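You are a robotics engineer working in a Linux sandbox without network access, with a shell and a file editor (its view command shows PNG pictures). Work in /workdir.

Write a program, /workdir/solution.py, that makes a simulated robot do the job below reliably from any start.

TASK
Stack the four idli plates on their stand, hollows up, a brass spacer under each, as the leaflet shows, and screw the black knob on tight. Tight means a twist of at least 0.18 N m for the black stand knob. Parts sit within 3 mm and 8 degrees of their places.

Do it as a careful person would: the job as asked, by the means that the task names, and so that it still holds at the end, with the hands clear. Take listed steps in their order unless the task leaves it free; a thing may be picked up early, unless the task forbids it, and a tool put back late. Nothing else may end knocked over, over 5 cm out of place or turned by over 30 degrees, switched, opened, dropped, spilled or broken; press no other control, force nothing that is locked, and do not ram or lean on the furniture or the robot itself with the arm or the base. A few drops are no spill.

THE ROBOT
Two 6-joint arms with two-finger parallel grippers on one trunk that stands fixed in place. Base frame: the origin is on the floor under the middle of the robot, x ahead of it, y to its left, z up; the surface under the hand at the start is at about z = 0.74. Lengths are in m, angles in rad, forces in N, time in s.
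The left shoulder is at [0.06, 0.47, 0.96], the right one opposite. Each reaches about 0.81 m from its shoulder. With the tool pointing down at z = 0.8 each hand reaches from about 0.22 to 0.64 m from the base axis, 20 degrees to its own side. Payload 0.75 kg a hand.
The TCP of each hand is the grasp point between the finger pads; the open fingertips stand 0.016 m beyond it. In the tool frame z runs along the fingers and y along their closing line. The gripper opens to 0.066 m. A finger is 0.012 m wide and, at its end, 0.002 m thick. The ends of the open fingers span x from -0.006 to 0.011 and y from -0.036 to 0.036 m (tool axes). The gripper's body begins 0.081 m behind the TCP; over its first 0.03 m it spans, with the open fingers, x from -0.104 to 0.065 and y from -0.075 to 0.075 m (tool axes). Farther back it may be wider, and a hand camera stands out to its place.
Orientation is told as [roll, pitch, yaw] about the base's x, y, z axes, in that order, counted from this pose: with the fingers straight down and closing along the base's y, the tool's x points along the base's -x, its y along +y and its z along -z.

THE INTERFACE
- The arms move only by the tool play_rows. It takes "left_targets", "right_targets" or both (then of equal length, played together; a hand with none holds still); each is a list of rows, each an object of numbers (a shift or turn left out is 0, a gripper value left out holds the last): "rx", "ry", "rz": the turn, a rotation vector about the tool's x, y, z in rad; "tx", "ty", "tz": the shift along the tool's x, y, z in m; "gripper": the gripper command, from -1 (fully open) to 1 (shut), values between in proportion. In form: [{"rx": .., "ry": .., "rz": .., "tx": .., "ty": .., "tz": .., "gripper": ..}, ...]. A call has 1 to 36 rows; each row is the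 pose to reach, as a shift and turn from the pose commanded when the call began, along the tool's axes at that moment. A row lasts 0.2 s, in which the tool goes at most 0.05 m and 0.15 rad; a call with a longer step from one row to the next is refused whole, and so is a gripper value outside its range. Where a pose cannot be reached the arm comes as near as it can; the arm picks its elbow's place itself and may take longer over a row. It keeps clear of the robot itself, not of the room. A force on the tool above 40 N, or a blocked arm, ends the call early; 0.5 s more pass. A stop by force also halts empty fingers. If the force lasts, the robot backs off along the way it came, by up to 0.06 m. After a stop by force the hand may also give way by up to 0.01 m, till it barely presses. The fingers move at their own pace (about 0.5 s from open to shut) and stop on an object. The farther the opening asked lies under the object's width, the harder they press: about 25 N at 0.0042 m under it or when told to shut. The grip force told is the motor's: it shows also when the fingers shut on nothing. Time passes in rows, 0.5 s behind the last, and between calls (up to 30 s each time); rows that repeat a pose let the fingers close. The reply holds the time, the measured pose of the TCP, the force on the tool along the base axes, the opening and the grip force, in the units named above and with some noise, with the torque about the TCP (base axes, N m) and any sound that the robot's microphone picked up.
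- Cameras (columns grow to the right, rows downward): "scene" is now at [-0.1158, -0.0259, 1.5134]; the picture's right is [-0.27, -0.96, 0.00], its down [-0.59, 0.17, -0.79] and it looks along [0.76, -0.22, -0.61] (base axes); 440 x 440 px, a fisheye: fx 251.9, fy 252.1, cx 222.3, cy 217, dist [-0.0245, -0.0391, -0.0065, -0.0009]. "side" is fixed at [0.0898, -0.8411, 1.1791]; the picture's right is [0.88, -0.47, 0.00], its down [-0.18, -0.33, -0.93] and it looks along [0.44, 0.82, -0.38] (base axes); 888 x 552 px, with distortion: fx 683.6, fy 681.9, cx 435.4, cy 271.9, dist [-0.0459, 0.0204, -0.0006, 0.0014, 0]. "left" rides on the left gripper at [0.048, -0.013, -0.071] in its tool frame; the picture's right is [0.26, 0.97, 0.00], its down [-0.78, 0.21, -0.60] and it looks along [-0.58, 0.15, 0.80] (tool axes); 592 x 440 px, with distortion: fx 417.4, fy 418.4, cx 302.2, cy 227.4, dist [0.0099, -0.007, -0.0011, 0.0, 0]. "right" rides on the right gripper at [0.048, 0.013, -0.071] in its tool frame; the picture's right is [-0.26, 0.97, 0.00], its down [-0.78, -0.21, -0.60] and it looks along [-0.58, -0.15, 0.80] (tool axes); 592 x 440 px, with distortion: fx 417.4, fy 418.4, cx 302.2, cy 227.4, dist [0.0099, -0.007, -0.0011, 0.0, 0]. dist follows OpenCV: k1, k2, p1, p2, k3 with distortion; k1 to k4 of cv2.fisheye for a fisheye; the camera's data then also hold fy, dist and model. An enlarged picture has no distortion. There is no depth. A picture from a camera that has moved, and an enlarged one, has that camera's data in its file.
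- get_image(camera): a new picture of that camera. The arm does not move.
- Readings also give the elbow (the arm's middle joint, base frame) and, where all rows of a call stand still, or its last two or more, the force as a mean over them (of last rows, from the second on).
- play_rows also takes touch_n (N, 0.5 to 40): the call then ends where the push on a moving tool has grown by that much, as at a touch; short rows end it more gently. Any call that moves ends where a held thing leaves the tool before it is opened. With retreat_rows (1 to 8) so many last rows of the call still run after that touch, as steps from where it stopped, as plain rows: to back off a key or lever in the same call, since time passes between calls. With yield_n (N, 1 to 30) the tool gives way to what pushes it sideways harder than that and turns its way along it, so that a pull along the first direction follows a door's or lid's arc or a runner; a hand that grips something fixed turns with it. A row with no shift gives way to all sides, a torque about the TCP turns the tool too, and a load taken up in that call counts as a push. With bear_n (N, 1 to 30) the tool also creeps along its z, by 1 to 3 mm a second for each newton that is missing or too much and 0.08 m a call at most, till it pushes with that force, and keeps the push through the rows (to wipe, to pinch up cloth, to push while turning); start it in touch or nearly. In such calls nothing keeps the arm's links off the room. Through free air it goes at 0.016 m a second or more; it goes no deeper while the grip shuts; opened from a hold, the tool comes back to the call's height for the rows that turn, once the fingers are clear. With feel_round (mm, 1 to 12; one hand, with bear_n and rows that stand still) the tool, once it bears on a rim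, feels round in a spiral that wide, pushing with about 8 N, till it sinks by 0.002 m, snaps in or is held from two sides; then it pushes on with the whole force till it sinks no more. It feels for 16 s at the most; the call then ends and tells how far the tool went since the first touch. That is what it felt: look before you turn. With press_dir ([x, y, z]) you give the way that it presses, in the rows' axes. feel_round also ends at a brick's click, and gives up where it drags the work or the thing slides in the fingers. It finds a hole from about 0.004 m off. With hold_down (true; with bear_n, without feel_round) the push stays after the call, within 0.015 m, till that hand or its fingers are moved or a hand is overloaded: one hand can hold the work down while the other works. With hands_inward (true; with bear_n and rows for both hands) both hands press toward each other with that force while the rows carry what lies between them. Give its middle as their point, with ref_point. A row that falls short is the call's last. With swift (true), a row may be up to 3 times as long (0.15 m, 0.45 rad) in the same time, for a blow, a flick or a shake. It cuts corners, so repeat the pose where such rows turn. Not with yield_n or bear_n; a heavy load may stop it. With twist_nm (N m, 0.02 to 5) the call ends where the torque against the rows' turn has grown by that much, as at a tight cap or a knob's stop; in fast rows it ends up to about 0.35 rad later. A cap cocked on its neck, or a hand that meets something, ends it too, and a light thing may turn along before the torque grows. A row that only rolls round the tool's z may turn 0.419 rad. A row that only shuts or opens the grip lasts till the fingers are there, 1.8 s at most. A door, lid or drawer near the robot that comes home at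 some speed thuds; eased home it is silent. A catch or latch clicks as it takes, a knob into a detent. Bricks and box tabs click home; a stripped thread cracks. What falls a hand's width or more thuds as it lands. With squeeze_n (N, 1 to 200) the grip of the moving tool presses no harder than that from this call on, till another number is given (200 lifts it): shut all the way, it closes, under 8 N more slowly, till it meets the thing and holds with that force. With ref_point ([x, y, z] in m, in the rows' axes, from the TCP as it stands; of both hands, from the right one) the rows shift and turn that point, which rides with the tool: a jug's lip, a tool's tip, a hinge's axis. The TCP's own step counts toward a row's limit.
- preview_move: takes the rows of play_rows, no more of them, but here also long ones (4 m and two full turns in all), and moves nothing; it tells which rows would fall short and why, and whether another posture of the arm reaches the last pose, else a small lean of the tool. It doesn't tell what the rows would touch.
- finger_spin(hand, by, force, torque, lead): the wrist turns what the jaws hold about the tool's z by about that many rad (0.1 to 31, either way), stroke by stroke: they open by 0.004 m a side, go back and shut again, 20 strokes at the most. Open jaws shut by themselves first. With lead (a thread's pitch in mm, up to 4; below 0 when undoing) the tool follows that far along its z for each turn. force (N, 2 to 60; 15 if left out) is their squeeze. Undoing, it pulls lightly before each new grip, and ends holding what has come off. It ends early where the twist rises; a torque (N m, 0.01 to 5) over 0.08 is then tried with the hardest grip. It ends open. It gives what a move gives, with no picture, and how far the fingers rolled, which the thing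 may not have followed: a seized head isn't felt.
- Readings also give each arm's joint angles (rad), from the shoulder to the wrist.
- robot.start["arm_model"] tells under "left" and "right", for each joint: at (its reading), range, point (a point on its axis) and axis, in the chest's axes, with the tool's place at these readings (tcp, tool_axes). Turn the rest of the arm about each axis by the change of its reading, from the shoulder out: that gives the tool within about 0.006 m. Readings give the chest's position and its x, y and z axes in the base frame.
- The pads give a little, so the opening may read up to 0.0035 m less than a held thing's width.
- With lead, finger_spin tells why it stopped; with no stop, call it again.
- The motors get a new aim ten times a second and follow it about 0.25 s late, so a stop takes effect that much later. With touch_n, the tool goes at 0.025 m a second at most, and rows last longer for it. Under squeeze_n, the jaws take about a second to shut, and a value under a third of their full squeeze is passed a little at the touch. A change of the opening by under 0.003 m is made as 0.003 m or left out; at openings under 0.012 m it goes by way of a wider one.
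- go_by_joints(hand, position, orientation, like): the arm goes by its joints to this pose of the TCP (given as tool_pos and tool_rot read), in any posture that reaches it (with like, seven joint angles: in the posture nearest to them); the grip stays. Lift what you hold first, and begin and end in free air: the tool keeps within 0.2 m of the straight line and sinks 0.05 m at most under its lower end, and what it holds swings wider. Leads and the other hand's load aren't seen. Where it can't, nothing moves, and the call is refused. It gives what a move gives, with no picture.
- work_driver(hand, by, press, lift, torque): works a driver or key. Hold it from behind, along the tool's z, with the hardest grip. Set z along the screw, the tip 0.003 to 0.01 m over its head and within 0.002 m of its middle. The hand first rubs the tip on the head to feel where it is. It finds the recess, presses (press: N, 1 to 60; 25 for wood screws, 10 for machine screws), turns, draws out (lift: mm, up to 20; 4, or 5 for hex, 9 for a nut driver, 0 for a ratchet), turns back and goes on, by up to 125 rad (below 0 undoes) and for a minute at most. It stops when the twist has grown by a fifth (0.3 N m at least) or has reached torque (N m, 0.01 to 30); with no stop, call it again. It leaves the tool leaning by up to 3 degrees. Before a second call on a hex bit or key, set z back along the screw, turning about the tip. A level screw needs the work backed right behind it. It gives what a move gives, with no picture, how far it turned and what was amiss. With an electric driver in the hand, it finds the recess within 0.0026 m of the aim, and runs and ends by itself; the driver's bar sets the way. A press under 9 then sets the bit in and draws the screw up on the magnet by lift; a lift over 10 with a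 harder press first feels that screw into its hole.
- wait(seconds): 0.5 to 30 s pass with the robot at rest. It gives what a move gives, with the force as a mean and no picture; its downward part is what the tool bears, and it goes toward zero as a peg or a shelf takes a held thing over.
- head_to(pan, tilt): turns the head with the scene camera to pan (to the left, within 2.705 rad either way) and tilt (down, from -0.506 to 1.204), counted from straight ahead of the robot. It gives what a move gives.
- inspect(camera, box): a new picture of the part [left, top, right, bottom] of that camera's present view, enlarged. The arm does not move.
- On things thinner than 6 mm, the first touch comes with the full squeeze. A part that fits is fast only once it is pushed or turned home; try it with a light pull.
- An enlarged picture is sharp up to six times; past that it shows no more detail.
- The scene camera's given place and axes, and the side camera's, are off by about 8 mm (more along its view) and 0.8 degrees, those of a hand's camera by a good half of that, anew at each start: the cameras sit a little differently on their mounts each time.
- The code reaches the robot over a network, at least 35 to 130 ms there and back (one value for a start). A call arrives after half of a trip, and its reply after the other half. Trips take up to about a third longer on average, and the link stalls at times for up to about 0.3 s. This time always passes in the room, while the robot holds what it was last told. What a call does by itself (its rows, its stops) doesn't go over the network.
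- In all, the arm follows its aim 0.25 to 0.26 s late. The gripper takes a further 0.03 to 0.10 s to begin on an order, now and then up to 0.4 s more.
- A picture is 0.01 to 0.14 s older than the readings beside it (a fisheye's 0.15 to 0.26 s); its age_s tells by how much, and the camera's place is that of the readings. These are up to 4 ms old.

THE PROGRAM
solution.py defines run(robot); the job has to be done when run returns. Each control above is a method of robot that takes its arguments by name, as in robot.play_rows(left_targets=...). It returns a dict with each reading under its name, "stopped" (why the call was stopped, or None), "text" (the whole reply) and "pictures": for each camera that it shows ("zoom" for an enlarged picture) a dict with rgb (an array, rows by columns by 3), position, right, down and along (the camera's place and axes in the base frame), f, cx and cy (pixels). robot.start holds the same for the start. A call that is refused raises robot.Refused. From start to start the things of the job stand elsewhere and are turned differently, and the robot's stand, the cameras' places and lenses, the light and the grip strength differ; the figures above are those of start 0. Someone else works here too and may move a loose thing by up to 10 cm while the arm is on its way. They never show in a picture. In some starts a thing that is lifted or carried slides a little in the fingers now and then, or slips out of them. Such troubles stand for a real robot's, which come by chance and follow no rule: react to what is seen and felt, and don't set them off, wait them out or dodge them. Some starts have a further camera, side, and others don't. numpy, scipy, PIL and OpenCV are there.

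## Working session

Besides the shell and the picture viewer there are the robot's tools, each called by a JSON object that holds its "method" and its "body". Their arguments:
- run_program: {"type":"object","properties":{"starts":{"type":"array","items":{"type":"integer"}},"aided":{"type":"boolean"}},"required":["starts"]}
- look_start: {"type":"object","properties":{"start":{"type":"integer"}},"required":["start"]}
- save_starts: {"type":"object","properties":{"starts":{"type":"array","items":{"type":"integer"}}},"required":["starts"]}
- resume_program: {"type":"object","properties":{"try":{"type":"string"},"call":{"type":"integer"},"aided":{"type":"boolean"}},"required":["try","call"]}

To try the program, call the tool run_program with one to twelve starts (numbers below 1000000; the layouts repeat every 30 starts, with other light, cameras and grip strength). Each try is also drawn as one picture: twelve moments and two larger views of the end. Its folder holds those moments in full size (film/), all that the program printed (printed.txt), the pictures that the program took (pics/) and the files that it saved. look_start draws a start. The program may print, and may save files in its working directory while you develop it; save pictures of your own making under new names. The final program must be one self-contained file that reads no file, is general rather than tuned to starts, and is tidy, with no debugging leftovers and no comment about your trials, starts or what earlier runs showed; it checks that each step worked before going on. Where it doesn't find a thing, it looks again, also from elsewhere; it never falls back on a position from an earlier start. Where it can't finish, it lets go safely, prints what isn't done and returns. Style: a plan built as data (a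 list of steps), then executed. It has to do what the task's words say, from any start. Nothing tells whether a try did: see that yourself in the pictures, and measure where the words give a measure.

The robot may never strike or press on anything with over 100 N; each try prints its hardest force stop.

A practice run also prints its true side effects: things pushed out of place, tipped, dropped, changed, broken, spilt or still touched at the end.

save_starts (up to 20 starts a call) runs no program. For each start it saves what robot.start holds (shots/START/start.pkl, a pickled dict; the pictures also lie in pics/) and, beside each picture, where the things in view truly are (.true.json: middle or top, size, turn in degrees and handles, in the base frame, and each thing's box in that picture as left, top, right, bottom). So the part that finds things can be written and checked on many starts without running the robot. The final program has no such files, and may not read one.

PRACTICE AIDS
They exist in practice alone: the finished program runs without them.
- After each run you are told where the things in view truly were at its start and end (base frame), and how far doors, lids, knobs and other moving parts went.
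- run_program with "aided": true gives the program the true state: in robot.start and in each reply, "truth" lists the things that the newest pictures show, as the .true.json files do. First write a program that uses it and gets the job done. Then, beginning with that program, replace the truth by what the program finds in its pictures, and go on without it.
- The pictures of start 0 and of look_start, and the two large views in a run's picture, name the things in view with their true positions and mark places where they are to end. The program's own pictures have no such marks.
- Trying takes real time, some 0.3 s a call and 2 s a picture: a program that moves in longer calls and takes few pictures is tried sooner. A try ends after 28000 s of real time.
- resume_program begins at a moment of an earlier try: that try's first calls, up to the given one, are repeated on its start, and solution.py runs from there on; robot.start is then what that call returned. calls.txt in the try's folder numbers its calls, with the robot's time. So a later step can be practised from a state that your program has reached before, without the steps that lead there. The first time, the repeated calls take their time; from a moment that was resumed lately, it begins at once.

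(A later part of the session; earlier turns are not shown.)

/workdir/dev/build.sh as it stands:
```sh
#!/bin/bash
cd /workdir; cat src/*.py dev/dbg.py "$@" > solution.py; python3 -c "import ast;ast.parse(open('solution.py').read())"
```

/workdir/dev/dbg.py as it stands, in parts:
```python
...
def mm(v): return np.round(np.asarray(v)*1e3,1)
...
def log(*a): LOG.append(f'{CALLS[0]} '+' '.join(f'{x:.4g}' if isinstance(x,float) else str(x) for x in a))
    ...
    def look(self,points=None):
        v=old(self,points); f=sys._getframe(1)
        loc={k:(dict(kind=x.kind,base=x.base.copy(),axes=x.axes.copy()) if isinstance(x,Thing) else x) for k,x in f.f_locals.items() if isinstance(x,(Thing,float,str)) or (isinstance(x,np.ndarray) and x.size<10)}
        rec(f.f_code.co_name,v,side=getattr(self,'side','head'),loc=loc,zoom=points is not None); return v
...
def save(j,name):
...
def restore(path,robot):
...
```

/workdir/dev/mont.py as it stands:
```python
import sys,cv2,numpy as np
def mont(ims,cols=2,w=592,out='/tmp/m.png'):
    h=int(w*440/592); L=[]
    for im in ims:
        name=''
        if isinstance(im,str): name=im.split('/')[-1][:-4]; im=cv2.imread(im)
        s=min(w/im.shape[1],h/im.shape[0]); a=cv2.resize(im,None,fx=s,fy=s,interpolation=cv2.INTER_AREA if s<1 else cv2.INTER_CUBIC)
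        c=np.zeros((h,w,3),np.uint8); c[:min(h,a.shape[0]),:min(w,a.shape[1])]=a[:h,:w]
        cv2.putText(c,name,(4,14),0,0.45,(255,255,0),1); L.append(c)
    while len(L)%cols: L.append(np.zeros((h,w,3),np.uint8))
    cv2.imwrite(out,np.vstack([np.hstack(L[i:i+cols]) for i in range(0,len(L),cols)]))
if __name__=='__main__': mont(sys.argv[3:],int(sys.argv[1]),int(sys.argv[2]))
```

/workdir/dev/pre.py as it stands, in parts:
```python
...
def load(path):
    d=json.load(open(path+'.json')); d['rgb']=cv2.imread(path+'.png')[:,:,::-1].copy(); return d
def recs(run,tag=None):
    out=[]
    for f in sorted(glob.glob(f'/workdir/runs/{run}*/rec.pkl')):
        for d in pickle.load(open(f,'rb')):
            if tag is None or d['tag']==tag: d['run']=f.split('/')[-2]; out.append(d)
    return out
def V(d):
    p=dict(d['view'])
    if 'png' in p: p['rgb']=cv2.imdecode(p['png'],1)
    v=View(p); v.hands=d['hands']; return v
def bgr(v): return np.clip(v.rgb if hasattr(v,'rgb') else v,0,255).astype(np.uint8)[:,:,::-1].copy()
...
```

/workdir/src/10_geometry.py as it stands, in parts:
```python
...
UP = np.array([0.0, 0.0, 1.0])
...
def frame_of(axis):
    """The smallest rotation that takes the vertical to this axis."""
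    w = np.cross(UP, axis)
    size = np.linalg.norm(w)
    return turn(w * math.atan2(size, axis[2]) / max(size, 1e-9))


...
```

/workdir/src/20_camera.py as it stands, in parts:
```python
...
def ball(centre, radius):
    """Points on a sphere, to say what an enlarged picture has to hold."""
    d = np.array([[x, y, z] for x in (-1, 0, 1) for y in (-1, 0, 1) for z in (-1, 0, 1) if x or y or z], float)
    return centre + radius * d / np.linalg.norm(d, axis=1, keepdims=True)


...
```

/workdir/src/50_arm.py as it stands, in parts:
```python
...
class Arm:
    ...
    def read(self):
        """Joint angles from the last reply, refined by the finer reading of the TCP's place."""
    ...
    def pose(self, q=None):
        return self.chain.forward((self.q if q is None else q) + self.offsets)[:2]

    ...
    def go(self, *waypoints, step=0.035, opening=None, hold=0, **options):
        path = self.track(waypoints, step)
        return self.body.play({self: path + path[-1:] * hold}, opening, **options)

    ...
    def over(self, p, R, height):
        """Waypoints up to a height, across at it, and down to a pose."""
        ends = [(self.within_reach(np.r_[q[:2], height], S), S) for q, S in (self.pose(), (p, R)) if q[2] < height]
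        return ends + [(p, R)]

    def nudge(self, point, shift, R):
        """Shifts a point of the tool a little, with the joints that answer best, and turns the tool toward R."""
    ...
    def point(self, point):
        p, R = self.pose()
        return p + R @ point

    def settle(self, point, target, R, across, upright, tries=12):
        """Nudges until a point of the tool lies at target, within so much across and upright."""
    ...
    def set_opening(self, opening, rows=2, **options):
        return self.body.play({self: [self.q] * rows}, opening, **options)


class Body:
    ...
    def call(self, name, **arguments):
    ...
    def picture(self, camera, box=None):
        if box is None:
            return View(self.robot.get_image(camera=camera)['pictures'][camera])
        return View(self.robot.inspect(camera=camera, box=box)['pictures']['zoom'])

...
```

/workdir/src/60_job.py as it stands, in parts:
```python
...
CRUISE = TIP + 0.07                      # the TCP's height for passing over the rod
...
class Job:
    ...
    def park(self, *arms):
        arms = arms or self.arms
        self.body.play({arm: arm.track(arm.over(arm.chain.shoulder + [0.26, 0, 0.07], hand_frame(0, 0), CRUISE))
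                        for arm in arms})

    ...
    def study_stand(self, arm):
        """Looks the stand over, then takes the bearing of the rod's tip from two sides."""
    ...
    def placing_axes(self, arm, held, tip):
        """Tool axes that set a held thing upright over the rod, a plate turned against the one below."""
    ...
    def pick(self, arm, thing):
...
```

```bash
cd /workdir && cat src/60_job.py dev/dbg.py dev/e6.py dev/pre.py
```

```text
# ---------------------------------------------------------------- the job

TIP = TABLE + ROD_TOP
CRUISE = TIP + 0.07                      # the TCP's height for passing over the rod
HEIGHT = {'spacer': SPACER_HEIGHT, 'plate': HUB_HEIGHT, 'knob': KNOB_HEIGHT}
WIDTH = {'spacer': 2 * SPACER_RADIUS, 'plate': 2 * HUB_RADIUS, 'knob': 2 * KNOB_RADIUS}
GRIP_HEIGHT = {'spacer': 0.0095, 'plate': HUB_HEIGHT - 0.0025, 'knob': 0.0225}
GRIP_POINT = {'spacer': np.array([0.0033, 0, 0.011]), 'plate': np.array([0.0033, 0, 0.011]),
              'knob': np.array([0.0005, 0, 0.008])}
ROD_ROOM = 0.118                         # how much rod may stand above the grip of a tilted hand
HAND = np.array([[x, y, z] for y in (-0.075, 0, 0.075) for x, z in ((-0.035, -0.081), (0.035, -0.081))]
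                + [[-0.104, y, -0.096] for y in (-0.021, 0.021)] + [[0.07, y, -0.07] for y in (-0.03, 0.03)])


class Job:
    def __init__(self, robot):
        self.body = Body(robot)
        self.arms = list(self.body.arms.values())
        self.head = Head(self.body)
        self.stack = []                  # the things on the rod, from below
        self.loose = []                  # the things still to be put on, as last seen
        self.stand = None                # the middle of the foot's underside
        self.study = None                # the arm that last studied the stand, and the rod's tip as it saw it

    # Getting about

    def park(self, *arms):
        arms = arms or self.arms
        self.body.play({arm: arm.track(arm.over(arm.chain.shoulder + [0.26, 0, 0.07], hand_frame(0, 0), CRUISE))
                        for arm in arms})

    def travel(self, arm, p, R, **options):
        here = arm.pose()[0]
        line = here + np.linspace(0, 1, 10)[:, None] * (p - here)
        near_rod = np.linalg.norm((line - self.stand)[:, :2], axis=1).min() < 0.2
        return arm.go(*arm.over(p, R, CRUISE if near_rod else TRAY + 0.09), **options)

    def viewpoint(self, arm, target, aside, elevation, distance):
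        """A pose to look at a target from, flatter than asked where the reach needs it."""
        for flatter in np.arange(0, 35, 4) * DEG:
            p, R = arm.viewpoint(target, arm.bearing(target) + aside, elevation - flatter, distance)
            q = arm.joints_for(p, R)
            if q is not None and q[2] > 0.6:
                return p, R
        raise Trouble(f'the {arm.side} arm cannot get a view of {np.round(target, 2)}')

    def least_tilt(self, arm, target, aside, point):
        """Tool axes, tilted as little as the reach allows, with which a point of the tool gets to target."""
        for tilt in np.arange(30, 71, 5) * DEG:
            R = hand_frame(arm.bearing(target) + aside, tilt)
            q = arm.joints_for(target - R @ point, R)
            if q is not None and q[2] > 0.6:
                return R
        raise Trouble(f'the {arm.side} arm cannot reach the stand')

    def nearest_arm(self, place):
        return min(self.arms, key=lambda arm: np.linalg.norm(arm.chain.shoulder - place))

    @property
    def seat(self):
        """The height at which the next thing will rest."""
        return TABLE + BOSS_TOP + sum(HEIGHT[thing.kind] for thing in self.stack)

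    @property
    def top_plate(self):
        return next((thing for thing in self.stack[::-1] if thing.kind == 'plate'), None)

    # Looking

    def survey(self):
        self.park()
        self.head.aim()
        self.top = self.head.table()
        self.loose = [thing for kind, count in (('plate', 4), ('spacer', 4), ('knob', 1))
                      for thing in self.head.gather(self.top, kind, count)]
        self.foot = self.head.gather(self.top, 'foot', 1)[0]
        self.stand = self.foot.base

    def calibrate(self):
        plates = {arm: sorted([t for t in self.loose if t.kind == 'plate' and self.nearest_arm(t.base) is arm],
                              key=lambda t: np.linalg.norm(t.base - arm.chain.shoulder)) for arm in self.arms}
        mounts = {arm: [] for arm in self.arms}
        for k, aside, elevation, distance in ((0, 0, 56, 0.26), (0, 0.7, 48, 0.22), (0, -0.7, 48, 0.22),
                                              (1, 0, 32, 0.24), (1, 0, 55, 0.22)):
            self.body.play({arm: arm.track([self.viewpoint(arm, plates[arm][k].at(PLATE_FACE), aside * arm.chain.sign,
                                                           elevation * DEG, distance)]) for arm in self.arms})
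            for arm in self.arms:
                view = arm.look()
                mount, plate = arm.note_fingers(view), find_plate(view, plates[arm][k].base, 0.06)
                if mount is not None:
                    mounts[arm].append(mount)
                if plate is not None:
                    arm.note_plate(view, plate, k, TRAY)
        pairs = []
        for arm in self.arms:
            arm.finger_mount = np.median(mounts[arm], 0)
            arm.mount = arm.finger_mount.copy()
            log('learn', arm.side, arm.learn(), dg(arm.offsets))
            for q, base, axes, k, _ in arm.sightings:
                eye, R = arm.camera(*arm.pose(q))
                pairs.append((arm, Thing('plate', eye + R @ base), plates[arm][k]))
        self.body.play({arm: arm.track(arm.over(*self.viewpoint(arm, self.stand + 0.08 * UP, 0, 35 * DEG, 0.33), 0.9))
                        for arm in self.arms})
        for arm in self.arms:
            pairs.append((arm, find_outline(arm.look(), 'foot', self.stand, [0.06, 0.06, 0]), self.foot))
        log('agree', self.head.agree(pairs), mm(self.head.mount[:3]), dg(self.head.mount[3:]), [dg(a.offsets[0]) for a in self.arms])

    def look_at(self, arm, thing):
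        """A loose thing as the hand's camera sees it from a little way off."""
        self.travel(arm, *self.viewpoint(arm, thing.at(MIDDLE[thing.kind]), 0, 50 * DEG, 0.22), opening=OPEN)
        if thing.kind == 'plate':
            return find_plate(arm.look(), thing.base, 0.03)
        seen = find_outline(arm.look(ball(thing.base, 0.04)), thing.kind, thing.base, [0.012, 0.012, 0.004])
        return seen if seen.quality > 0.65 else None

    def study_stand(self, arm):
        """Looks the stand over, then takes the bearing of the rod's tip from two sides."""
        plate = self.top_plate
        low = TABLE if plate is None else plate.base[2]
        base = np.r_[self.stand[:2], low]
        self.travel(arm, *self.viewpoint(arm, np.r_[base[:2], (low + TIP) / 2], 0, 40 * DEG, 0.22 + 0.55 * (TIP - low)), opening=OPEN)
        if plate is None:
            seen = find_outline(arm.look(ball(base, 0.09)), 'foot', base, [0.025, 0.025, 0])
        else:
            seen = find_plate(arm.look(ball(base, 0.1)), base, 0.03)
            log('top plate', mm(seen.base - base), dg(seen.axis[:2]), dg(wrap(seen.yaw - plate.yaw, THIRD)), seen.quality)
            plate.axes = seen.axes
        if self.stack and self.stack[-1].kind == 'spacer':
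            base = np.r_[seen.base[:2], self.seat - SPACER_HEIGHT]
            spacer = find_outline(arm.look(ball(base, 0.03)), 'spacer', base, [0.002, 0.002, 0.006])
            log('top spacer', mm(spacer.base - base), spacer.quality)
        tip = np.r_[seen.base[:2], TIP]
        eyes, rods = [], []
        for aside in (-0.55, 0.55):
            R = self.least_tilt(arm, tip + 0.02 * UP, aside, [-0.012, 0, 0.05])
            arm.go(*arm.over(tip - R @ [-0.012, 0, 0.05], R, TIP + 0.03))
            view = arm.look(ball(tip - 0.01 * UP, 0.02))
            rod = find_rod(view, tip, min(0.025, TIP - self.seat - 0.002), 0.004)
            eyes.append(view.pos)
            rods.append(rod)
        normals = np.array([unit(np.cross(UP, rod.base - eye))[:2] for eye, rod in zip(eyes, rods)])
        xy = np.linalg.solve(normals, [n @ rod.base[:2] for n, rod in zip(normals, rods)])
        if min(rod.quality for rod in rods) < 0.3:
            raise Trouble('no rod')
        log('rod', mm(xy), mm(xy - tip[:2]), [(mm(rod.base[:2] - xy), round(rod.quality, 2)) for rod in rods])
        self.stand = np.r_[xy, TABLE]
        self.study = arm, np.r_[xy, TIP]

    # The stand

    def bring_stand(self):
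        room = free_room(self.top, self.stand)
        spots = self.top.points[room > FOOT_RADIUS + 0.008]
        room = room[room > FOOT_RADIUS + 0.008]
        left, right = (np.linalg.norm((spots - arm.chain.shoulder)[:, :2], axis=1) for arm in self.arms)
        cost = (10 * np.maximum(right - 0.53, 0) + 5 * np.maximum(left - 0.61, 0)
                + 0.3 * np.linalg.norm(spots - self.stand, axis=1) + 3 * np.maximum(0.1 - room, 0))
        shift = spots[cost.argmin()] - self.stand
        log('stand', mm(self.stand), mm(shift), left[cost.argmin()], right[cost.argmin()])
        if np.linalg.norm(shift) < 0.012:
            return
        arm = self.nearest_arm(self.stand)
        self.study_stand(arm)
        grip, point = np.r_[self.stand[:2], TIP - 0.03], np.array([0.003, 0, 0.008])
        R = self.least_tilt(arm, grip + 0.04 * UP, 0, point)
        log('stand grip', dg(math.acos(-R[2, 2])))
        arm.go(*arm.over(grip - R @ point - 0.045 * toward(heading_of(R)), R, TIP + 0.03), opening=0.045)
        arm.look()
        arm.go((grip - R @ point, R), step=0.015)
        arm.settle(point, grip, R, 0.001, 0.003)
        arm.look()
        arm.set_opening(0, 3)
        arm.look()
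        log('rod width', arm.opening)
        if arm.opening < 0.002:
            raise Trouble('the fingers missed the rod')
        p, R = arm.pose()
        arm.go((p + 0.032 * UP, R), step=0.008)
        lifted, S = arm.pose()
        log('lifted', mm(lifted - p), dg(turn_of(S @ R.T)))
        arm.go((np.r_[(p + shift)[:2], lifted[2]], S), step=0.01, hold=2)
        q, S = arm.pose()
        arm.go((q - 0.032 * UP, S), step=0.004, hold=1)
        log('set down', mm(arm.pose()[0] - p - shift))
        arm.set_opening(0.045)
        q, S = arm.pose()
        self.stand = np.r_[(q + S @ point)[:2], TABLE]
        arm.go((q - 0.06 * toward(heading_of(S)) + 0.01 * UP, S), step=0.02)
        self.park(arm)

    # Taking a thing up

    def clearance(self, thing, p, R):
        """How near the open fingers and the hand come to other things."""
        half = WIDTH[thing.kind] / 2 + 0.007
        fingers = np.array([[x, s * (half + 0.003 + 0.43 * back), FINGER_END - back] for s in (1, -1)
                            for back in (0, 0.01, 0.02, 0.04) for x in (-0.002 - 0.3 * back, 0.009 + 0.21 * back)])
        points = p + np.vstack([fingers, HAND]) @ R.T
        others = [(t.base, PLATE_RADIUS if t.kind == 'plate' else WIDTH[t.kind] / 2, t.base[2] + HEIGHT[t.kind])
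                  for t in self.loose if np.linalg.norm(t.base - thing.base) > 0.012]
        others += [(self.stand, PLATE_RADIUS, self.seat), (self.stand, 0.02, 2.0)]
        return min(np.maximum(np.linalg.norm((points - base)[:, :2], axis=1) - radius, points[:, 2] - top).min()
                   for base, radius, top in others)

    def placing_axes(self, arm, held, tip):
        """Tool axes that set a held thing upright over the rod, a plate turned against the one below."""
        R = hand_frame(0, 0) @ held.axes
        R = frame_of(R[:, 2]).T @ hand_frame(0, 0)
        swing = arm.bearing(tip) - heading_of(R)
        if held.kind == 'plate' and self.top_plate is not None:
            yaw = azimuth_of((R @ held.axes)[:, 0]) + swing
            swing += wrap(self.top_plate.yaw + THIRD / 2 - yaw, THIRD)
        return turn(UP * swing) @ R

    def choose_grip(self, arm, thing):
        """The tool's axes for taking a thing such that it can be put on the rod as well."""
        point, options = GRIP_POINT[thing.kind], []
        tip = np.r_[self.stand[:2], TIP]
        for tilt in (0,) if thing.kind == 'knob' else (25, 33, 41):
            for aside in np.arange(-150, 151, 10) * DEG:
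                R = hand_frame(arm.bearing(thing.base) + aside, tilt * DEG)
                p = thing.at(GRIP_HEIGHT[thing.kind]) - R @ point
                held = Thing(thing.kind, R.T @ (thing.base - p), R.T @ thing.axes)
                S = self.placing_axes(arm, held, tip)
                joints = [arm.joints_for(*pose) for pose in ((p, R), (p + 0.04 * UP, R), (tip + 0.015 * UP - S @ held.base, S))]
                if any(q is None or q[2] < 0.45 for q in joints):
                    continue
                options.append((0.12 * tilt + 0.5 * abs(aside) + 2 * wrap(heading_of(S) - arm.bearing(tip)) ** 2
                                + sum(15 * max(0.4 - q[4], 0) + 3 * max(0.9 - q[2], 0) for q in joints)
                                + 400 * max(0.012 - self.clearance(thing, p, R), 0), R, tilt, aside, joints))
        if not options:
            raise Trouble(f'the {thing.kind} is out of reach')
        best = min(options, key=lambda option: option[0])
        log('grip', best[0], best[2], dg(best[3]), best[4][0].round(2), best[4][2].round(2))
        return best[1]

    def see_held(self, arm, held):
        """The held thing's place in tool axes, from the hand's camera."""
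        p, R = arm.pose()
        base, axes = p + R @ held.base, R @ held.axes
        seen = find_outline(arm.look(ball(base + GRIP_HEIGHT[held.kind] * axes[:, 2], 0.02)), held.kind, base, [0.004] * 3, axes, 0.1)
        if held.kind == 'plate':
            seen = find_held_plate(arm.look(), seen) or seen
        log('held', mm(seen.base - base), dg(turn_of(seen.axes @ axes.T)), seen.quality)
        return Thing(held.kind, R.T @ (seen.base - p), R.T @ seen.axes)

    def pick(self, arm, thing):
        kind, point = thing.kind, GRIP_POINT[thing.kind]
        seen = self.look_at(arm, thing)
        log('look', kind, mm(seen.base - thing.base), seen.quality)
        thing = seen
        R = self.choose_grip(arm, thing)
        grip = thing.at(GRIP_HEIGHT[kind])
        arm.go(*arm.over(grip + 0.03 * UP - R @ point, R, TRAY + 0.07), opening=WIDTH[kind] + 0.014)
        seen = find_outline(arm.look(ball(thing.at(GRIP_HEIGHT[kind]), 0.025)), kind, thing.base, [0.005, 0.005, 0.002], thing.axes)
        log('close', mm(seen.base - thing.base), seen.quality)
        thing = seen
        grip = thing.at(GRIP_HEIGHT[kind])
        arm.go((grip + 0.012 * UP - R @ point, R), step=0.01)
        arm.settle(point, grip + 0.012 * UP, R, 0.002, 0.004)
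        arm.go((grip - R @ point, R), step=0.004)
        log('settle', mm(grip - arm.point(point)), mm(arm.settle(point, grip, R, 0.0009, 0.0009)))
        arm.set_opening(0, 3)
        p, R = arm.pose()
        held = Thing(kind, R.T @ (thing.base - p), R.T @ thing.axes)
        log('width', arm.opening, mm(held.base), mm(grip - arm.point(point)))
        held.base[1] = 0
        arm.go((p + 0.04 * UP, R), step=0.012)
        return held

    # Putting a thing on the rod

    def find_bore(self, arm, held, tip, R):
        """Brings the held thing's bore down over the rod's tip. Returns whether it went on."""
        mouth = held.base
        log('hover', mm(arm.settle(mouth, tip + 0.004 * UP, R, 0.0005, 0.0015)))
        for n in range(12):
            miss = tip - arm.point(mouth)
            log('  press', mm(miss), self.body.now[arm.side + '_force'])
            if miss[2] > 0.005:
                return True
            arm.nudge(mouth, np.r_[0.8 * miss[:2], -0.002], R)
        return False

    def put_on(self, arm, held):
        tip = self.study[1]
        R = self.placing_axes(arm, held, tip)
        arm.go(*arm.over(tip + 0.02 * UP - R @ held.base, R, CRUISE), step=0.025)
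        held = self.see_held(arm, held)
        R = self.placing_axes(arm, held, tip)
        arm.go((tip + 0.006 * UP - R @ held.base, R), step=0.005)
        if not self.find_bore(arm, held, tip, R):
            arm.look()
            raise Trouble('no bore')
        lowest = max(self.seat, TIP - ROD_ROOM - GRIP_HEIGHT[held.kind])
        for z in np.linspace(arm.point(held.base)[2], lowest, 5)[1:]:
            arm.go((np.r_[tip[:2], z] - R @ held.base, R), step=0.008)
            log('  lower', mm(np.r_[tip[:2], z] - arm.point(held.base)), self.body.now[arm.side + '_force'])
        arm.look()
        p, S = arm.pose()
        arm.set_opening(0.034)
        self.stack.append(Thing(held.kind, np.r_[tip[:2], self.seat], S @ held.axes))
        arm.go((p - 0.04 * S[:, 2], S), (np.r_[(p - 0.05 * S[:, 2])[:2], TIP + 0.04], S), step=0.02)

    def stack_one(self, kind):
        thing = min((t for t in self.loose if t.kind == kind), key=lambda t: (t.base[1] > 0, t.base[0]))
        arm = self.nearest_arm(thing.base)
        if self.study is None or self.study[0] is not arm:
            self.park()
            self.study_stand(arm)
        held = self.pick(arm, thing)
        self.loose.remove(thing)
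        self.put_on(arm, held)
        self.study_stand(arm)


import pickle, time, sys, traceback
np.set_printoptions(precision=4, suppress=True, linewidth=200, legacy='1.25')
def truth(d,name): return [t for t in d['truth'] if name in t['name']]
REC=[]; LOG=[]; CALLS=[0]
def rec(tag,view=None,**k):
    d=dict(tag=tag,call=CALLS[0],**k)
    if view is not None:
        d['view']=dict(png=cv2.imencode('.png',view.rgb.astype(np.uint8))[1],position=view.pos,right=view.R[:,0],down=view.R[:,1],along=view.R[:,2],f=view.f[0],fy=view.f[1],cx=view.c[0],cy=view.c[1],dist=view.dist,model='fisheye' if view.fisheye else 'radial'); d['hands']=view.hands
    REC.append(d)
def dump():
    pickle.dump(REC,open('rec.pkl','wb')); open('log.txt','w').write('\n'.join(LOG)+'\n')
def mm(v): return np.round(np.asarray(v)*1e3,1)
def dg(v): return np.round(np.degrees(v),2)
def log(*a): LOG.append(f'{CALLS[0]} '+' '.join(f'{x:.4g}' if isinstance(x,float) else str(x) for x in a))
def _wrap_look(cls):
    old=cls.look
    def look(self,points=None):
        v=old(self,points); f=sys._getframe(1)
        loc={k:(dict(kind=x.kind,base=x.base.copy(),axes=x.axes.copy()) if isinstance(x,Thing) else x) for k,x in f.f_locals.items() if isinstance(x,(Thing,float,str)) or (isinstance(x,np.ndarray) and x.size<10)}
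        rec(f.f_code.co_name,v,side=getattr(self,'side','head'),loc=loc,zoom=points is not None); return v
    cls.look=look
_wrap_look(Arm); _wrap_look(Head)
def _wrap_count(name):
    old=getattr(Body,name)
    def f(self,*a,**k):
        CALLS[0]+=1; r=old(self,*a,**k)
        if name=='call' and r['stopped']: log('STOPPED',r['stopped'])
        return r
    setattr(Body,name,f)
_wrap_count('call'); _wrap_count('picture')
def guarded(f):
    def run(robot):
        try: f(robot)
        except Exception: log(traceback.format_exc()); print(traceback.format_exc()[-300:])
        finally: dump()
    return run
def save(j,name):
    r=j.body.robot; j.body.robot=None; top=getattr(j,'top',None); now=j.body.now; j.body.now={k:v for k,v in now.items() if k!='pictures'}
    def plain(o,seen):
        if id(o) in seen: return ('ref',id(o))
        if type(o).__name__ in ('Job','Body','Arm','Head','Chain','View','Thing'):
            seen.add(id(o)); return ('obj',id(o),type(o).__name__,{k:plain(v,seen) for k,v in o.__dict__.items() if k not in ('tones','grey')})
        if isinstance(o,list): return ('list',[plain(v,seen) for v in o])
        if isinstance(o,tuple): return ('tuple',[plain(v,seen) for v in o])
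        if isinstance(o,dict): return ('dict',[(plain(k,seen),plain(v,seen)) for k,v in o.items()])
        return ('val',o)
    pickle.dump(plain(j,set()),open(f'state_{CALLS[0]:04d}_{name}.pkl','wb')); j.body.robot=r; j.body.now=now; log('SAVED',name)
def restore(path,robot):
    objs={}
    def back(t):
        if t[0]=='ref': return objs[t[1]]
        if t[0]=='obj':
            o=objs[t[1]]=object.__new__(globals()[t[2]]); o.__dict__.update({k:back(v) for k,v in t[3].items()})
            if t[2]=='View': o.tones=np.log(o.rgb+40); o.grey=np.log(o.rgb.mean(2)+40)
            return o
        if t[0]=='list': return [back(v) for v in t[1]]
        if t[0]=='tuple': return tuple(back(v) for v in t[1])
        if t[0]=='dict': return {back(k):back(v) for k,v in t[1]}
        return t[1]
    j=back(pickle.load(open(path,'rb'))); j.body.robot=robot; CALLS[0]=int(path.split('state_')[1][:4]); return j
@guarded
def run(robot):
    j=Job(robot); j.survey(); j.calibrate(); j.survey(); save(j,'cal'); j.bring_stand(); j.study=None; save(j,'stand')
    for i,k in enumerate(('spacer','plate')*4): j.stack_one(k); save(j,f'p{i}')
    j.park()
import sys,json,glob,os
for f in sorted(glob.glob('/workdir/src/*.py')): exec(open(f).read())
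exec(open('/workdir/dev/dbg.py').read())
sys.path.insert(0,'/workdir/dev')
from mont import mont
def load(path):
    d=json.load(open(path+'.json')); d['rgb']=cv2.imread(path+'.png')[:,:,::-1].copy(); return d
def recs(run,tag=None):
    out=[]
    for f in sorted(glob.glob(f'/workdir/runs/{run}*/rec.pkl')):
        for d in pickle.load(open(f,'rb')):
            if tag is None or d['tag']==tag: d['run']=f.split('/')[-2]; out.append(d)
    return out
def V(d):
    p=dict(d['view'])
    if 'png' in p: p['rgb']=cv2.imdecode(p['png'],1)
    v=View(p); v.hands=d['hands']; return v
def bgr(v): return np.clip(v.rgb if hasattr(v,'rgb') else v,0,255).astype(np.uint8)[:,:,::-1].copy()
def draw(im,uv,col=(0,255,0),r=1,k=1):
    for u in np.reshape(uv,(-1,2)):
        if np.all(np.abs(u)<5000): cv2.circle(im,(int(round(((u[0]+0.5)*k-0.5)*16)),int(round(((u[1]+0.5)*k-0.5)*16))),int(r*16),col,-1,cv2.LINE_AA,4)
```

```bash
cd /workdir && ls runs/011_start0 && tail -12 runs/011_start0/calls.txt && tail -30 runs/011_start0/log.txt && python3 -c "
import json,glob
d=json.load(open(glob.glob('shots/0/pics/*scene.true.json')[0]))
print(json.dumps(d)[:3000])
"; nproc; free -g
```

```text
calls.txt
film
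film.png
log.txt
pics
printed.txt
rec.pkl
solution.py
state_0052_cal.pkl
state_0071_stand.pkl
state_0116_p0.pkl
state_0152_p1.pkl
state_0187_p2.pkl
state_0235_p3.pkl
state_0288_p4.pkl
state_0325_p5.pkl
state_0361_p6.pkl
state_0405_p7.pkl
395 431.1 s play_rows
396 431.9 s play_rows
397 432.1 s get_image
398 433.3 s play_rows
399 434.7 s play_rows
400 436.5 s play_rows
401 436.6 s inspect
402 438.1 s play_rows
403 438.2 s inspect
404 440.7 s play_rows
405 440.8 s inspect
406 444.7 s play_rows
348   lower [-0.5  0.6 -5. ] [0.6, -1.7, 2.8]
349   lower [ 0.1 -0.4  0.2] [1.6, -2.1, 3.7]
350   lower [ 0.2 -0.   1.7] [1.6, -1.5, 2.7]
351   lower [ 0.3 -0.3  0.6] [-0.6, 0.9, 3.4]
356 top plate [ 1.  -0.  -0.4] [0.14 0.19] 0.12 12
357 top spacer [-0.  -1.  -0.8] 0.8478
361 rod [385.9 -53.9] [-0.8 -0.3] [(array([-0.1,  1.6]), 0.89), (array([-1.3,  0.5]), 0.88)]
361 SAVED p6
363 look plate [ 0.2 -0.3  0. ] 9
363 grip 3.428 25 -40 [ 0.19  0.9   1.17  0.37  0.82 -1.09] [ 1.07  0.67  0.94 -0.17  1.12  0.22]
365 close [-0.4 -0.6  0.1] 0.9444
368 settle [-0.7 -0.1 -0.3] [-0.7 -0.1 -0.3]
369 width 0.0188 [13.1 -1.3 29.1] [-1.6  0.3 -0. ]
373 held [ 0.  -0.5 -0.2] [-0.32 -0.22  0.  ] 0.9851
385 hover [ 0.3 -0.1 -1.3]
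385   press [ 0.3 -0.1 -5.3] [0.7, -2.4, -0.6]
386   press [-0.2 -0.4 -5.2] [-1.5, 4.1, -0.8]
387   press [-0.7 -0.3 -4. ] [2.5, -5.0, 3.1]
388   press [-0.9 -0.3 -2.4] [1.8, -2.5, 1.2]
389   press [1.  0.6 0. ] [0.0, -0.6, 0.7]
390   press [1.2 0.5 1.8] [-3.1, 3.8, 0.0]
391   press [ 0.8 -0.4  4.1] [0.9, -2.8, 2.0]
392   press [-0.5 -0.4  5.7] [0.7, -2.6, 2.1]
393   lower [-0.6  0.2  0.4] [1.4, -2.3, 2.3]
394   lower [-0.1 -0.4  2.8] [1.3, -1.8, 1.8]
395   lower [ 0.7 -0.7  2.5] [0.5, -2.3, 2.5]
396   lower [0.5 0.1 0.6] [1.2, -1.6, 2.9]
401 top plate [ 0.5 -0.1 -0.2] [0.04 0.21] -3.26 12
405 rod [386. -54.] [-0.3 -0. ] [(array([-0.1,  1.9]), 0.76), (array([-1.5,  0.6]), 0.85)]
405 SAVED p7
{"time_s": 0.0, "things": [{"name": "idli stand foot", "centre": [0.461, 0.003, 0.83], "size": [0.136, 0.136, 0.18], "yaw": 43.0, "tilt": 0, "foot_top_z": [0.74, 0.92], "box": [161, 257, 197, 305]}, {"name": "brass spacer", "centre": [0.402, 0.192, 0.751], "size": [0.018, 0.018, 0.015], "yaw": -91.0, "tilt": 0, "foot_top_z": [0.744, 0.759]}, {"name": "idli plate", "centre": [0.443, 0.329, 0.755], "size": [0.162, 0.162, 0.023], "yaw": -91.0, "tilt": 0, "foot_top_z": [0.744, 0.767], "box": [78, 283, 121, 325]}, {"name": "brass spacer", "centre": [0.389, -0.234, 0.751], "size": [0.018, 0.018, 0.015], "yaw": -92.0, "tilt": 0, "foot_top_z": [0.744, 0.759]}, {"name": "idli plate", "centre": [0.423, -0.373, 0.755], "size": [0.162, 0.162, 0.023], "yaw": -67.0, "tilt": 0, "foot_top_z": [0.744, 0.767], "box": [254, 258, 296, 291]}, {"name": "brass spacer", "centre": [0.462, 0.192, 0.751], "size": [0.018, 0.018, 0.015], "yaw": -91.0, "tilt": 0, "foot_top_z": [0.744, 0.759]}, {"name": "idli plate", "centre": [0.636, 0.313, 0.755], "size": [0.162, 0.162, 0.023], "yaw": -178.0, "tilt": 0, "foot_top_z":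 [0.744, 0.767], "box": [87, 252, 124, 283]}, {"name": "brass spacer", "centre": [0.436, -0.224, 0.751], "size": [0.018, 0.018, 0.015], "yaw": 87.0, "tilt": 0, "foot_top_z": [0.744, 0.759]}, {"name": "idli plate", "centre": [0.6, -0.308, 0.755], "size": [0.162, 0.162, 0.023], "yaw": -17.0, "tilt": 0, "foot_top_z": [0.744, 0.767], "box": [232, 235, 265, 261]}, {"name": "black stand knob", "centre": [0.575, -0.446, 0.758], "size": [0.032, 0.032, 0.029], "yaw": 173.0, "tilt": 0, "foot_top_z": [0.744, 0.773]}, {"name": "green drying tray", "centre": [0.528, 0.285, 0.746], "size": [0.28, 0.36, 0.013], "yaw": -91.0, "tilt": 0, "foot_top_z": [0.74, 0.753], "box": [68, 246, 147, 336]}, {"name": "orange drying tray", "centre": [0.51, -0.334, 0.746], "size": [0.28, 0.36, 0.013], "yaw": -92.0, "tilt": 0, "foot_top_z": [0.74, 0.753], "box": [217, 228, 308, 304]}]}
2
               total        used        free      shared  buff/cache   available
Mem:               3           0           3           0           0           3
Swap:              0           0           0
```

```bash
cd /workdir && ls shots; ls shots/0 shots/0/pics; cat dev/mont.py; ls runs/011_start0/film | head -30
```

```text
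0
1
10
11
12
13
14
15
16
17
18
19
2
3
4
5
6
7
8
9
shots/0:
pics
start.pkl

shots/0/pics:
000_left.json
000_left.png
000_left.true.json
000_right.json
000_right.png
000_right.true.json
000_scene.json
000_scene.png
000_scene.true.json
000_side.json
000_side.png
000_side.true.json
import sys,cv2,numpy as np
def mont(ims,cols=2,w=592,out='/tmp/m.png'):
    h=int(w*440/592); L=[]
    for im in ims:
        name=''
        if isinstance(im,str): name=im.split('/')[-1][:-4]; im=cv2.imread(im)
        s=min(w/im.shape[1],h/im.shape[0]); a=cv2.resize(im,None,fx=s,fy=s,interpolation=cv2.INTER_AREA if s<1 else cv2.INTER_CUBIC)
        c=np.zeros((h,w,3),np.uint8); c[:min(h,a.shape[0]),:min(w,a.shape[1])]=a[:h,:w]
        cv2.putText(c,name,(4,14),0,0.45,(255,255,0),1); L.append(c)
    while len(L)%cols: L.append(np.zeros((h,w,3),np.uint8))
    cv2.imwrite(out,np.vstack([np.hstack(L[i:i+cols]) for i in range(0,len(L),cols)]))
if __name__=='__main__': mont(sys.argv[3:],int(sys.argv[1]),int(sys.argv[2]))
00_0s.png
01_17s.png
02_33s.png
03_63s.png
04_89s.png
05_114s.png
06_145s.png
07_184s.png
08_228s.png
09_297s.png
10_369s.png
11_445s.png
```

```bash
cd /workdir && sed -i "s/'plate': HUB_HEIGHT - 0.0025/'plate': HUB_HEIGHT - 0.0013/" src/60_job.py && cat > dev/e7.py <<'EOF'
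@guarded
def run(robot):
    j=restore('/workdir/runs/011_start0/state_0405_p7.pkl',robot)
    j.body.now=robot.start
    for a in j.arms: a.read()
    j.park()
    knob=[t for t in j.loose if t.kind=='knob'][0]
    arm=j.arms[1]
    j.study_stand(arm)
    held=j.pick(arm,knob)
    arm.look()
    tip=j.study[1]
    R=j.placing_axes(arm,held,tip)
    arm.go(*arm.over(tip + 0.02 * UP - R @ held.base, R, CRUISE), step=0.025)
    arm.look(); arm.look(ball(tip+0.02*UP,0.04))
    j.held=held
    save(j,'hover')
    arm.go((tip + 0.006 * UP - R @ held.base, R), step=0.005)
    log('hover', mm(arm.settle(held.base, tip + 0.004 * UP, R, 0.0005, 0.0015)))
    arm.look(ball(tip+0.01*UP,0.04))
    for n in range(6):
        miss = tip - arm.point(held.base)
        log('  press', mm(miss), j.body.now[arm.side + '_force'])
        arm.nudge(held.base, np.r_[0.8 * miss[:2], -0.002], R)
    arm.look(ball(tip+0.01*UP,0.04))
    save(j,'on')
    for k in range(2):
        r=j.body.call('finger_spin',hand='right',by=12.0,lead=1.0,force=15,torque=0.25)
        log(r['text']); log(mm(tip - arm.point(held.base)), arm.q.round(2))
        arm.look(ball(tip+0.01*UP,0.04))
        j.body.picture('scene')
    save(j,'spun')
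EOF
dev/build.sh dev/e7.py
```

```text
(no output)
```

{"method": "resume_program", "body": {"try": "011_start0", "call": 405, "aided": true}}

```text
start 0: the program ran to its end; ended at 604 s after 40 calls; force stops 0; side effects: none; picture: runs/012_start0/film.png
truly, at the start (base frame, m): idli stand foot middle [0.461, 0.003, 0.83], turned 43.0 degrees; brass spacer middle [0.402, 0.192, 0.751], turned -91.0 degrees; idli plate middle [0.443, 0.329, 0.755], turned -91.0 degrees; brass spacer middle [0.389, -0.234, 0.751], turned -92.0 degrees; idli plate middle [0.423, -0.373, 0.755], turned -67.0 degrees; brass spacer middle [0.462, 0.192, 0.751], turned -91.0 degrees; idli plate middle [0.636, 0.313, 0.755], turned -178.0 degrees; brass spacer middle [0.436, -0.224, 0.751], turned 87.0 degrees; idli plate middle [0.6, -0.308, 0.755], turned -17.0 degrees; black stand knob middle [0.575, -0.446, 0.758], turned 173.0 degrees; green drying tray middle [0.528, 0.285, 0.746], turned -91.0 degrees; orange drying tray middle [0.51, -0.334, 0.746], turned -92.0 degrees
truly, at the end (base frame, m): idli stand foot middle [0.38, -0.054, 0.83], turned 41.0 degrees; brass spacer middle [0.38, -0.053, 0.839], turned -72.0 degrees; idli plate middle [0.38, -0.053, 0.858], turned -111.0 degrees; brass spacer middle [0.379, -0.054, 0.763], turned -37.0 degrees; idli plate middle [0.38, -0.053, 0.782], turned 9.0 degrees; brass spacer middle [0.379, -0.053, 0.877], turned -85.0 degrees; idli plate middle [0.379, -0.053, 0.896], turned -175.0 degrees; brass spacer middle [0.379, -0.054, 0.801], turned 135.0 degrees; idli plate middle [0.38, -0.054, 0.82], turned 69.0 degrees; black stand knob middle [0.38, -0.054, 0.927], turned 61.0 degrees;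 orange drying tray middle [0.511, -0.334, 0.746], turned -92.0 degrees; green drying tray middle [0.528, 0.285, 0.746], turned -91.0 degrees
```

```bash
cd /workdir && cat runs/012_start0/log.txt; cat runs/012_start0/printed.txt; tail -12 runs/012_start0/calls.txt; python3 - <<'EOF'
exec(open('dev/pre.py').read())
R=recs('012')
print([(d['tag'],d['call']) for d in R])
mont([bgr(V(d)) for d in R[-9:]],3,520)
EOF
```

```text
408 top plate [-0.5  3.4 -0.3] [-0.03  0.17] -0.79 12
412 rod [386.2 -50. ] [0.6 0.6] [(array([-1.5, -0.4]), 0.85), (array([-0.4, -1.8]), 0.78)]
414 look knob [-0.9  0.6  1. ] 0.9844
414 grip 0.05353 0 0 [ 0.05  0.82  1.25 -0.02  1.1   0.05] [ 0.91  0.67  0.88 -0.02  1.63  0.05]
416 close [ 0.4 -0.1 -0.2] 0.8594
419 settle [-0.3 -0.   0.1] [-0.3 -0.   0.1]
420 width 0.0302 [ 0.5  0.1 29.9] [-0.1  0.2  0.6]
425 SAVED hover
431 hover [0.1 0.3 0.2]
432   press [ 0.1  0.3 -3.8] [5.6, 7.3, -0.1]
433   press [-0.7 -0.5 -4.1] [7.4, 11.3, 2.1]
434   press [-0.8 -0.5 -2. ] [8.1, 11.9, 1.8]
435   press [-0.9 -0.4 -0.8] [4.9, 7.1, 1.0]
436   press [-0.8 -0.5  0.9] [7.2, 8.1, 1.8]
437   press [-0.9 -0.7  1.8] [8.9, 9.4, 5.5]
439 SAVED on
440 time: 556.3
left_tool_pos: [0.3173, 0.4752, 1.025]
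left_tool_rot: [0.033, 0.014, -0.061]
left_force: [0.1, -0.5, -1.1]
left_mean force: [-0.1, -0.2, -0.05]
left_torque: [-0.02, -0.01, -0.01]
left_gripper_width: 0.066
left_gripper_force: 0.1
left_joint angles: [0.007, -0.319, 0.0, 2.019, -0.035, 1.454, -0.051]
left_elbow: [0.023, 0.4697, 1.2639]
right_tool_pos: [0.3839, -0.0571, 0.9408]
right_tool_rot: [-0.012, -0.045, -1.719]
right_force: [-2.3, -3.0, -0.3]
right_mean force: [-2.51, -2.88, 0.58]
right_torque: [0.05, -0.02, -0.03]
right_gripper_width: 0.066
right_gripper_force: 0.1
right_joint angles: [0.909, 0.675, 0.0, 0.951, -0.01, 1.56, 2.628]
right_elbow: [0.204, -0.2851, 1.1571]
chest position: [-0.0, -0.0001, 0.96]
chest axes: [[1.0, 0.0, 0.0], [0.0, 1.0, 0.0], [0.0, 0.0, 1.0]]
head pan, tilt: [0.002, 0.902]
fingers rolled: 7.069
strokes: 7
440 [ 0.3 -1.   8.8] [ 0.91  0.68  0.95 -0.01  1.56  2.63]
443 STOPPED the force on the tool changed by as much as was asked; the commanded pose is now the measured one
443 time: 603.7
left_tool_pos: [0.3174, 0.4752, 1.025]
left_tool_rot: [0.033, 0.014, -0.061]
left_force: [0.3, -0.7, -0.8]
left_torque: [-0.01, -0.03, -0.04]
left_gripper_width: 0.066
left_gripper_force: 0.0
left_joint angles: [0.007, -0.319, 0.0, 2.019, -0.035, 1.454, -0.051]
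left_elbow: [0.023, 0.4697, 1.2639]
right_tool_pos: [0.3827, -0.0584, 0.9797]
right_tool_rot: [-0.031, -0.051, -1.623]
right_force: [-1.3, -2.2, -1.9]
right_torque: [0.16, -0.04, 0.03]
right_gripper_width: 0.066
right_gripper_force: 0.0
right_joint angles: [0.908, 0.684, 0.0, 0.805, -0.002, 1.71, 2.531]
right_elbow: [0.205, -0.2841, 1.1551]
chest position: [-0.0, -0.0001, 0.96]
chest axes: [[1.0, 0.0, 0.0], [0.0, 1.0, 0.0], [0.0, 0.0, 1.0]]
head pan, tilt: [0.002, 0.902]
stopped: the force on the tool changed by as much as was asked; the commanded pose is now the measured one
fingers rolled: 2.112
strokes: 2
443 [  2.    0.5 -30. ] [ 0.91  0.68  0.81 -0.    1.71  2.53]
445 SAVED spun
434 478.2 s play_rows
435 479.1 s play_rows
436 479.9 s play_rows
437 480.7 s play_rows
438 481.5 s play_rows
439 481.6 s inspect
440 556.3 s finger_spin
441 556.4 s inspect
442 556.5 s get_image
443 603.7 s finger_spin
444 603.8 s inspect
445 603.9 s get_image
[('study_stand', 408), ('study_stand', 410), ('study_stand', 412), ('look_at', 414), ('pick', 416), ('run', 422), ('run', 424), ('run', 425), ('run', 432), ('run', 439), ('run', 441), ('run', 444)]
```

View /tmp/m.png

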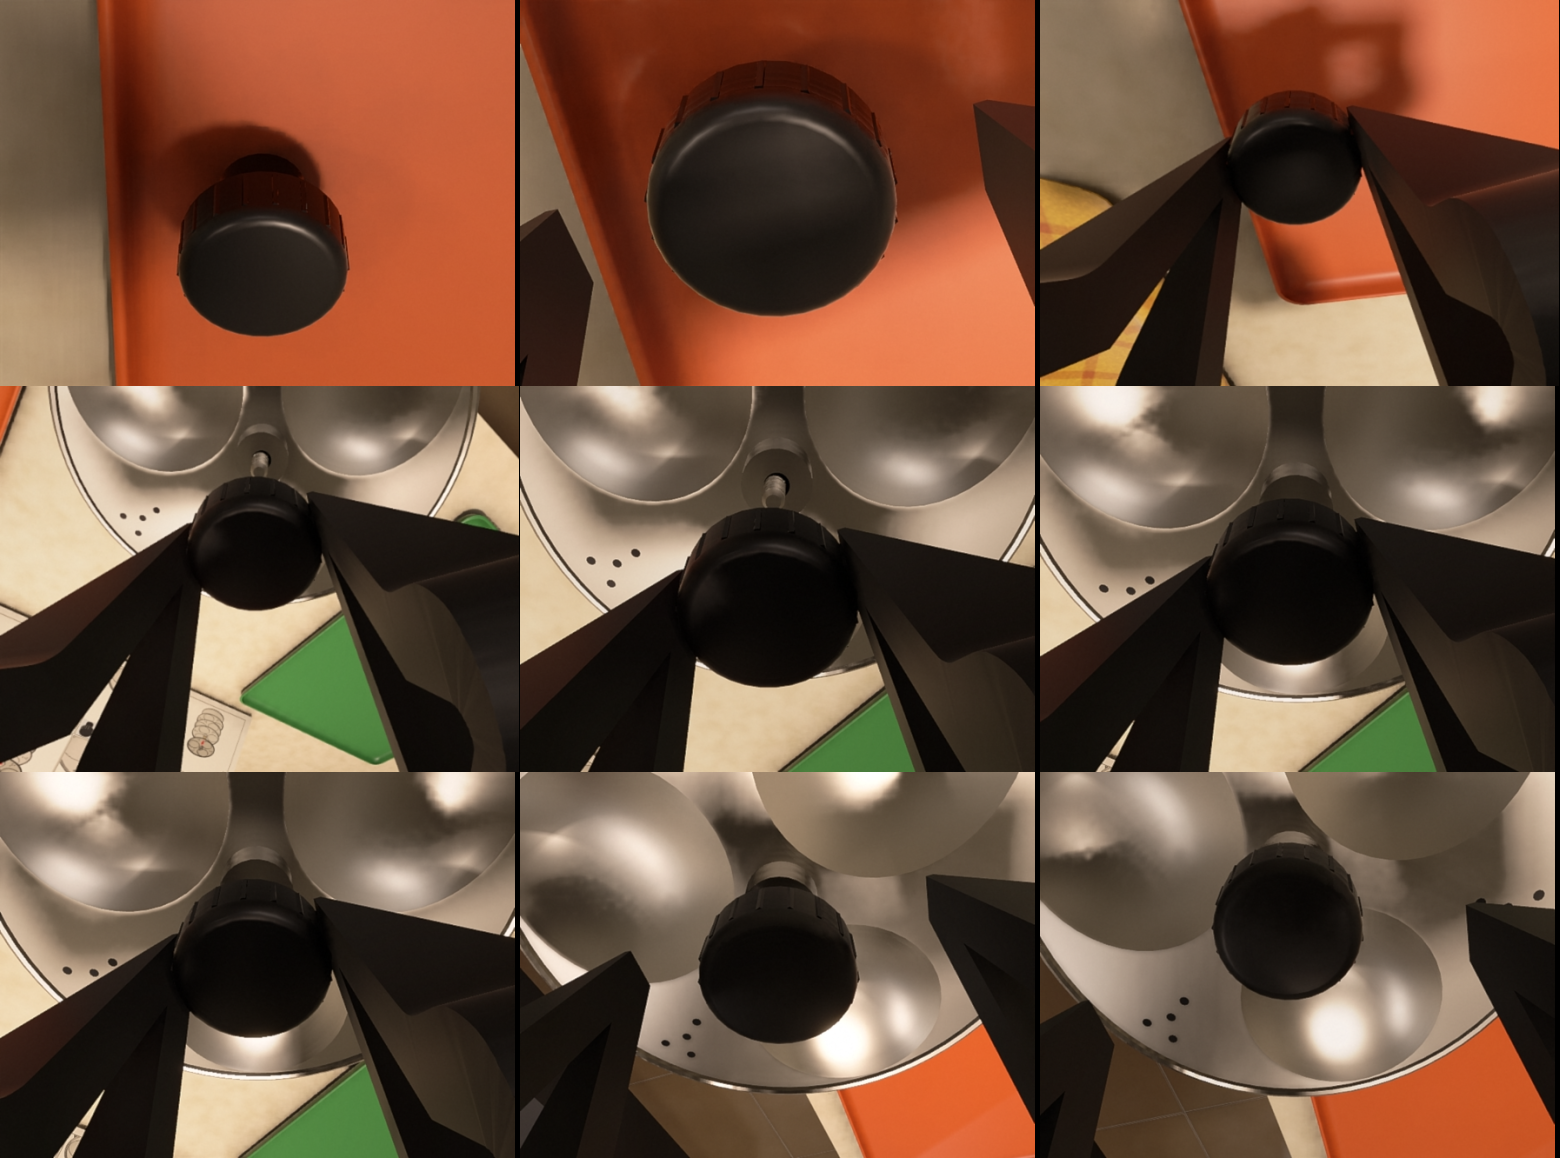

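```bash
cd /workdir && python3 - <<'EOF'
import pickle
s=pickle.load(open('shots/0/start.pkl','rb'))
print(s['arm_model']['right']['range'], s['arm_model']['right']['axis'], s['arm_model']['right']['point'], s['arm_model']['right']['tcp'])
EOF
cat > dev/e8.py <<'EOF'
def tr(j,robot):
    r=robot.get_image(camera='scene'); CALLS[0]+=1
    out=[]
    for t in r.get('truth',[]) if isinstance(r.get('truth'),list) else r['truth']['things']:
        if 'tray' in t['name'] or 'spacer' in t['name']: continue
        out.append((t['name'][-5:],t['centre'],t['yaw'],t['tilt']))
    log('TRUTH',out)
@guarded
def run(robot):
    j=restore('/workdir/runs/012_start0/state_0439_on.pkl',robot)
    j.body.now=robot.start
    for a in j.arms: a.read()
    arm=j.arms[1]; held=j.held; tip=j.study[1]; R=j.placing_axes(arm,held,tip)
    def st(tag):
        n=j.body.now
        log(tag, n['time'], 'miss',mm(tip - arm.point(held.base)), 'q7',round(arm.q[5],3), 'F',n['right_force'],'T',n['right_torque'],'w',arm.opening, n['stopped'], n.get('sound'))
    for n in range(6):
        miss = tip - arm.point(held.base)
        arm.nudge(held.base, np.r_[0.8 * miss[:2], -0.002], R); st('press')
    tr(j,robot)
    def roll(by,rate=0.4,**k):
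        n=math.ceil(abs(by)/rate)
        j.body.call('play_rows',right_targets=[{'rz':by*(i+1)/n} for i in range(n)],**k); st(f'roll {by:.2f}')
    for k in range(9):
        roll(2.6-arm.q[5],0.3,twist_nm=0.12)
        stopped=j.body.now['stopped']
        tr(j,robot)
        if stopped: break
        arm.set_opening(0.042); 
        roll(-2.6-arm.q[5])
        p,S=arm.pose()
        target=np.r_[tip[:2],(p+S@held.base)[2]-0.001]
        arm.settle(held.base,target,frame_of(-S[:,2]).T@S,0.0007,0.002,4); st('centred')
        arm.set_opening(0,3); st('shut')
    save(j,'seat')
    arm.look(ball(tip+0.01*UP,0.04))
    for k in range(10):
        roll(0.05); 
        if abs(j.body.now['right_torque'][2])>0.4: break
    tr(j,robot)
    log(j.body.now['text'])
EOF
dev/build.sh dev/e8.py
```

```text
[[-3.05433, 3.05433], [-1.81514, 1.22173], [0.0, 0.0], [0.03491, 3.10669], [-3.05433, 3.05433], [-1.8326, 2.19911], [-3.05433, 3.05433]] [[0.0, 0.0, 1.0], [-0.7929, 0.6093, 0.0], [0.0, 0.0, 0.0], [-0.7929, 0.6093, 0.0], [0.6093, 0.7929, 0.0114], [-0.7929, 0.6093, 0.0001], [-0.0106, -0.0137, -0.9999]] [[0.06, -0.47, -0.048], [0.06, -0.47, 0.0], [0.06, -0.47, 0.0], [0.1526, -0.3495, 0.2654], [0.2745, -0.1909, 0.2677], [0.3354, -0.1116, 0.2689], [0.3343, -0.1131, 0.1641]] [0.3333, -0.1144, 0.0691]
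```

{"method": "resume_program", "body": {"try": "012_start0", "call": 439, "aided": true}}

```text
start 0: the program ran to its end; ended at 584 s after 70 calls; force stops 0; side effects: id knob is still touched; picture: runs/013_start0/film.png
truly, at the start (base frame, m): idli stand foot middle [0.461, 0.003, 0.83], turned 43.0 degrees; brass spacer middle [0.402, 0.192, 0.751], turned -91.0 degrees; idli plate middle [0.443, 0.329, 0.755], turned -91.0 degrees; brass spacer middle [0.389, -0.234, 0.751], turned -92.0 degrees; idli plate middle [0.423, -0.373, 0.755], turned -67.0 degrees; brass spacer middle [0.462, 0.192, 0.751], turned -91.0 degrees; idli plate middle [0.636, 0.313, 0.755], turned -178.0 degrees; brass spacer middle [0.436, -0.224, 0.751], turned 87.0 degrees; idli plate middle [0.6, -0.308, 0.755], turned -17.0 degrees; black stand knob middle [0.575, -0.446, 0.758], turned 173.0 degrees; green drying tray middle [0.528, 0.285, 0.746], turned -91.0 degrees; orange drying tray middle [0.51, -0.334, 0.746], turned -92.0 degrees
truly, at the end (base frame, m): idli stand foot middle [0.385, -0.056, 0.83], turned -31.0 degrees; idli plate middle [0.385, -0.056, 0.858], turned 177.0 degrees; idli plate middle [0.385, -0.056, 0.782], turned -63.0 degrees; idli plate middle [0.385, -0.056, 0.896], turned 113.0 degrees; idli plate middle [0.385, -0.056, 0.82], turned -3.0 degrees; black stand knob middle [0.385, -0.056, 0.922], turned -128.0 degrees; orange drying tray middle [0.511, -0.334, 0.746], turned -92.0 degrees; green drying tray middle [0.528, 0.285, 0.746], turned -91.0 degrees
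```

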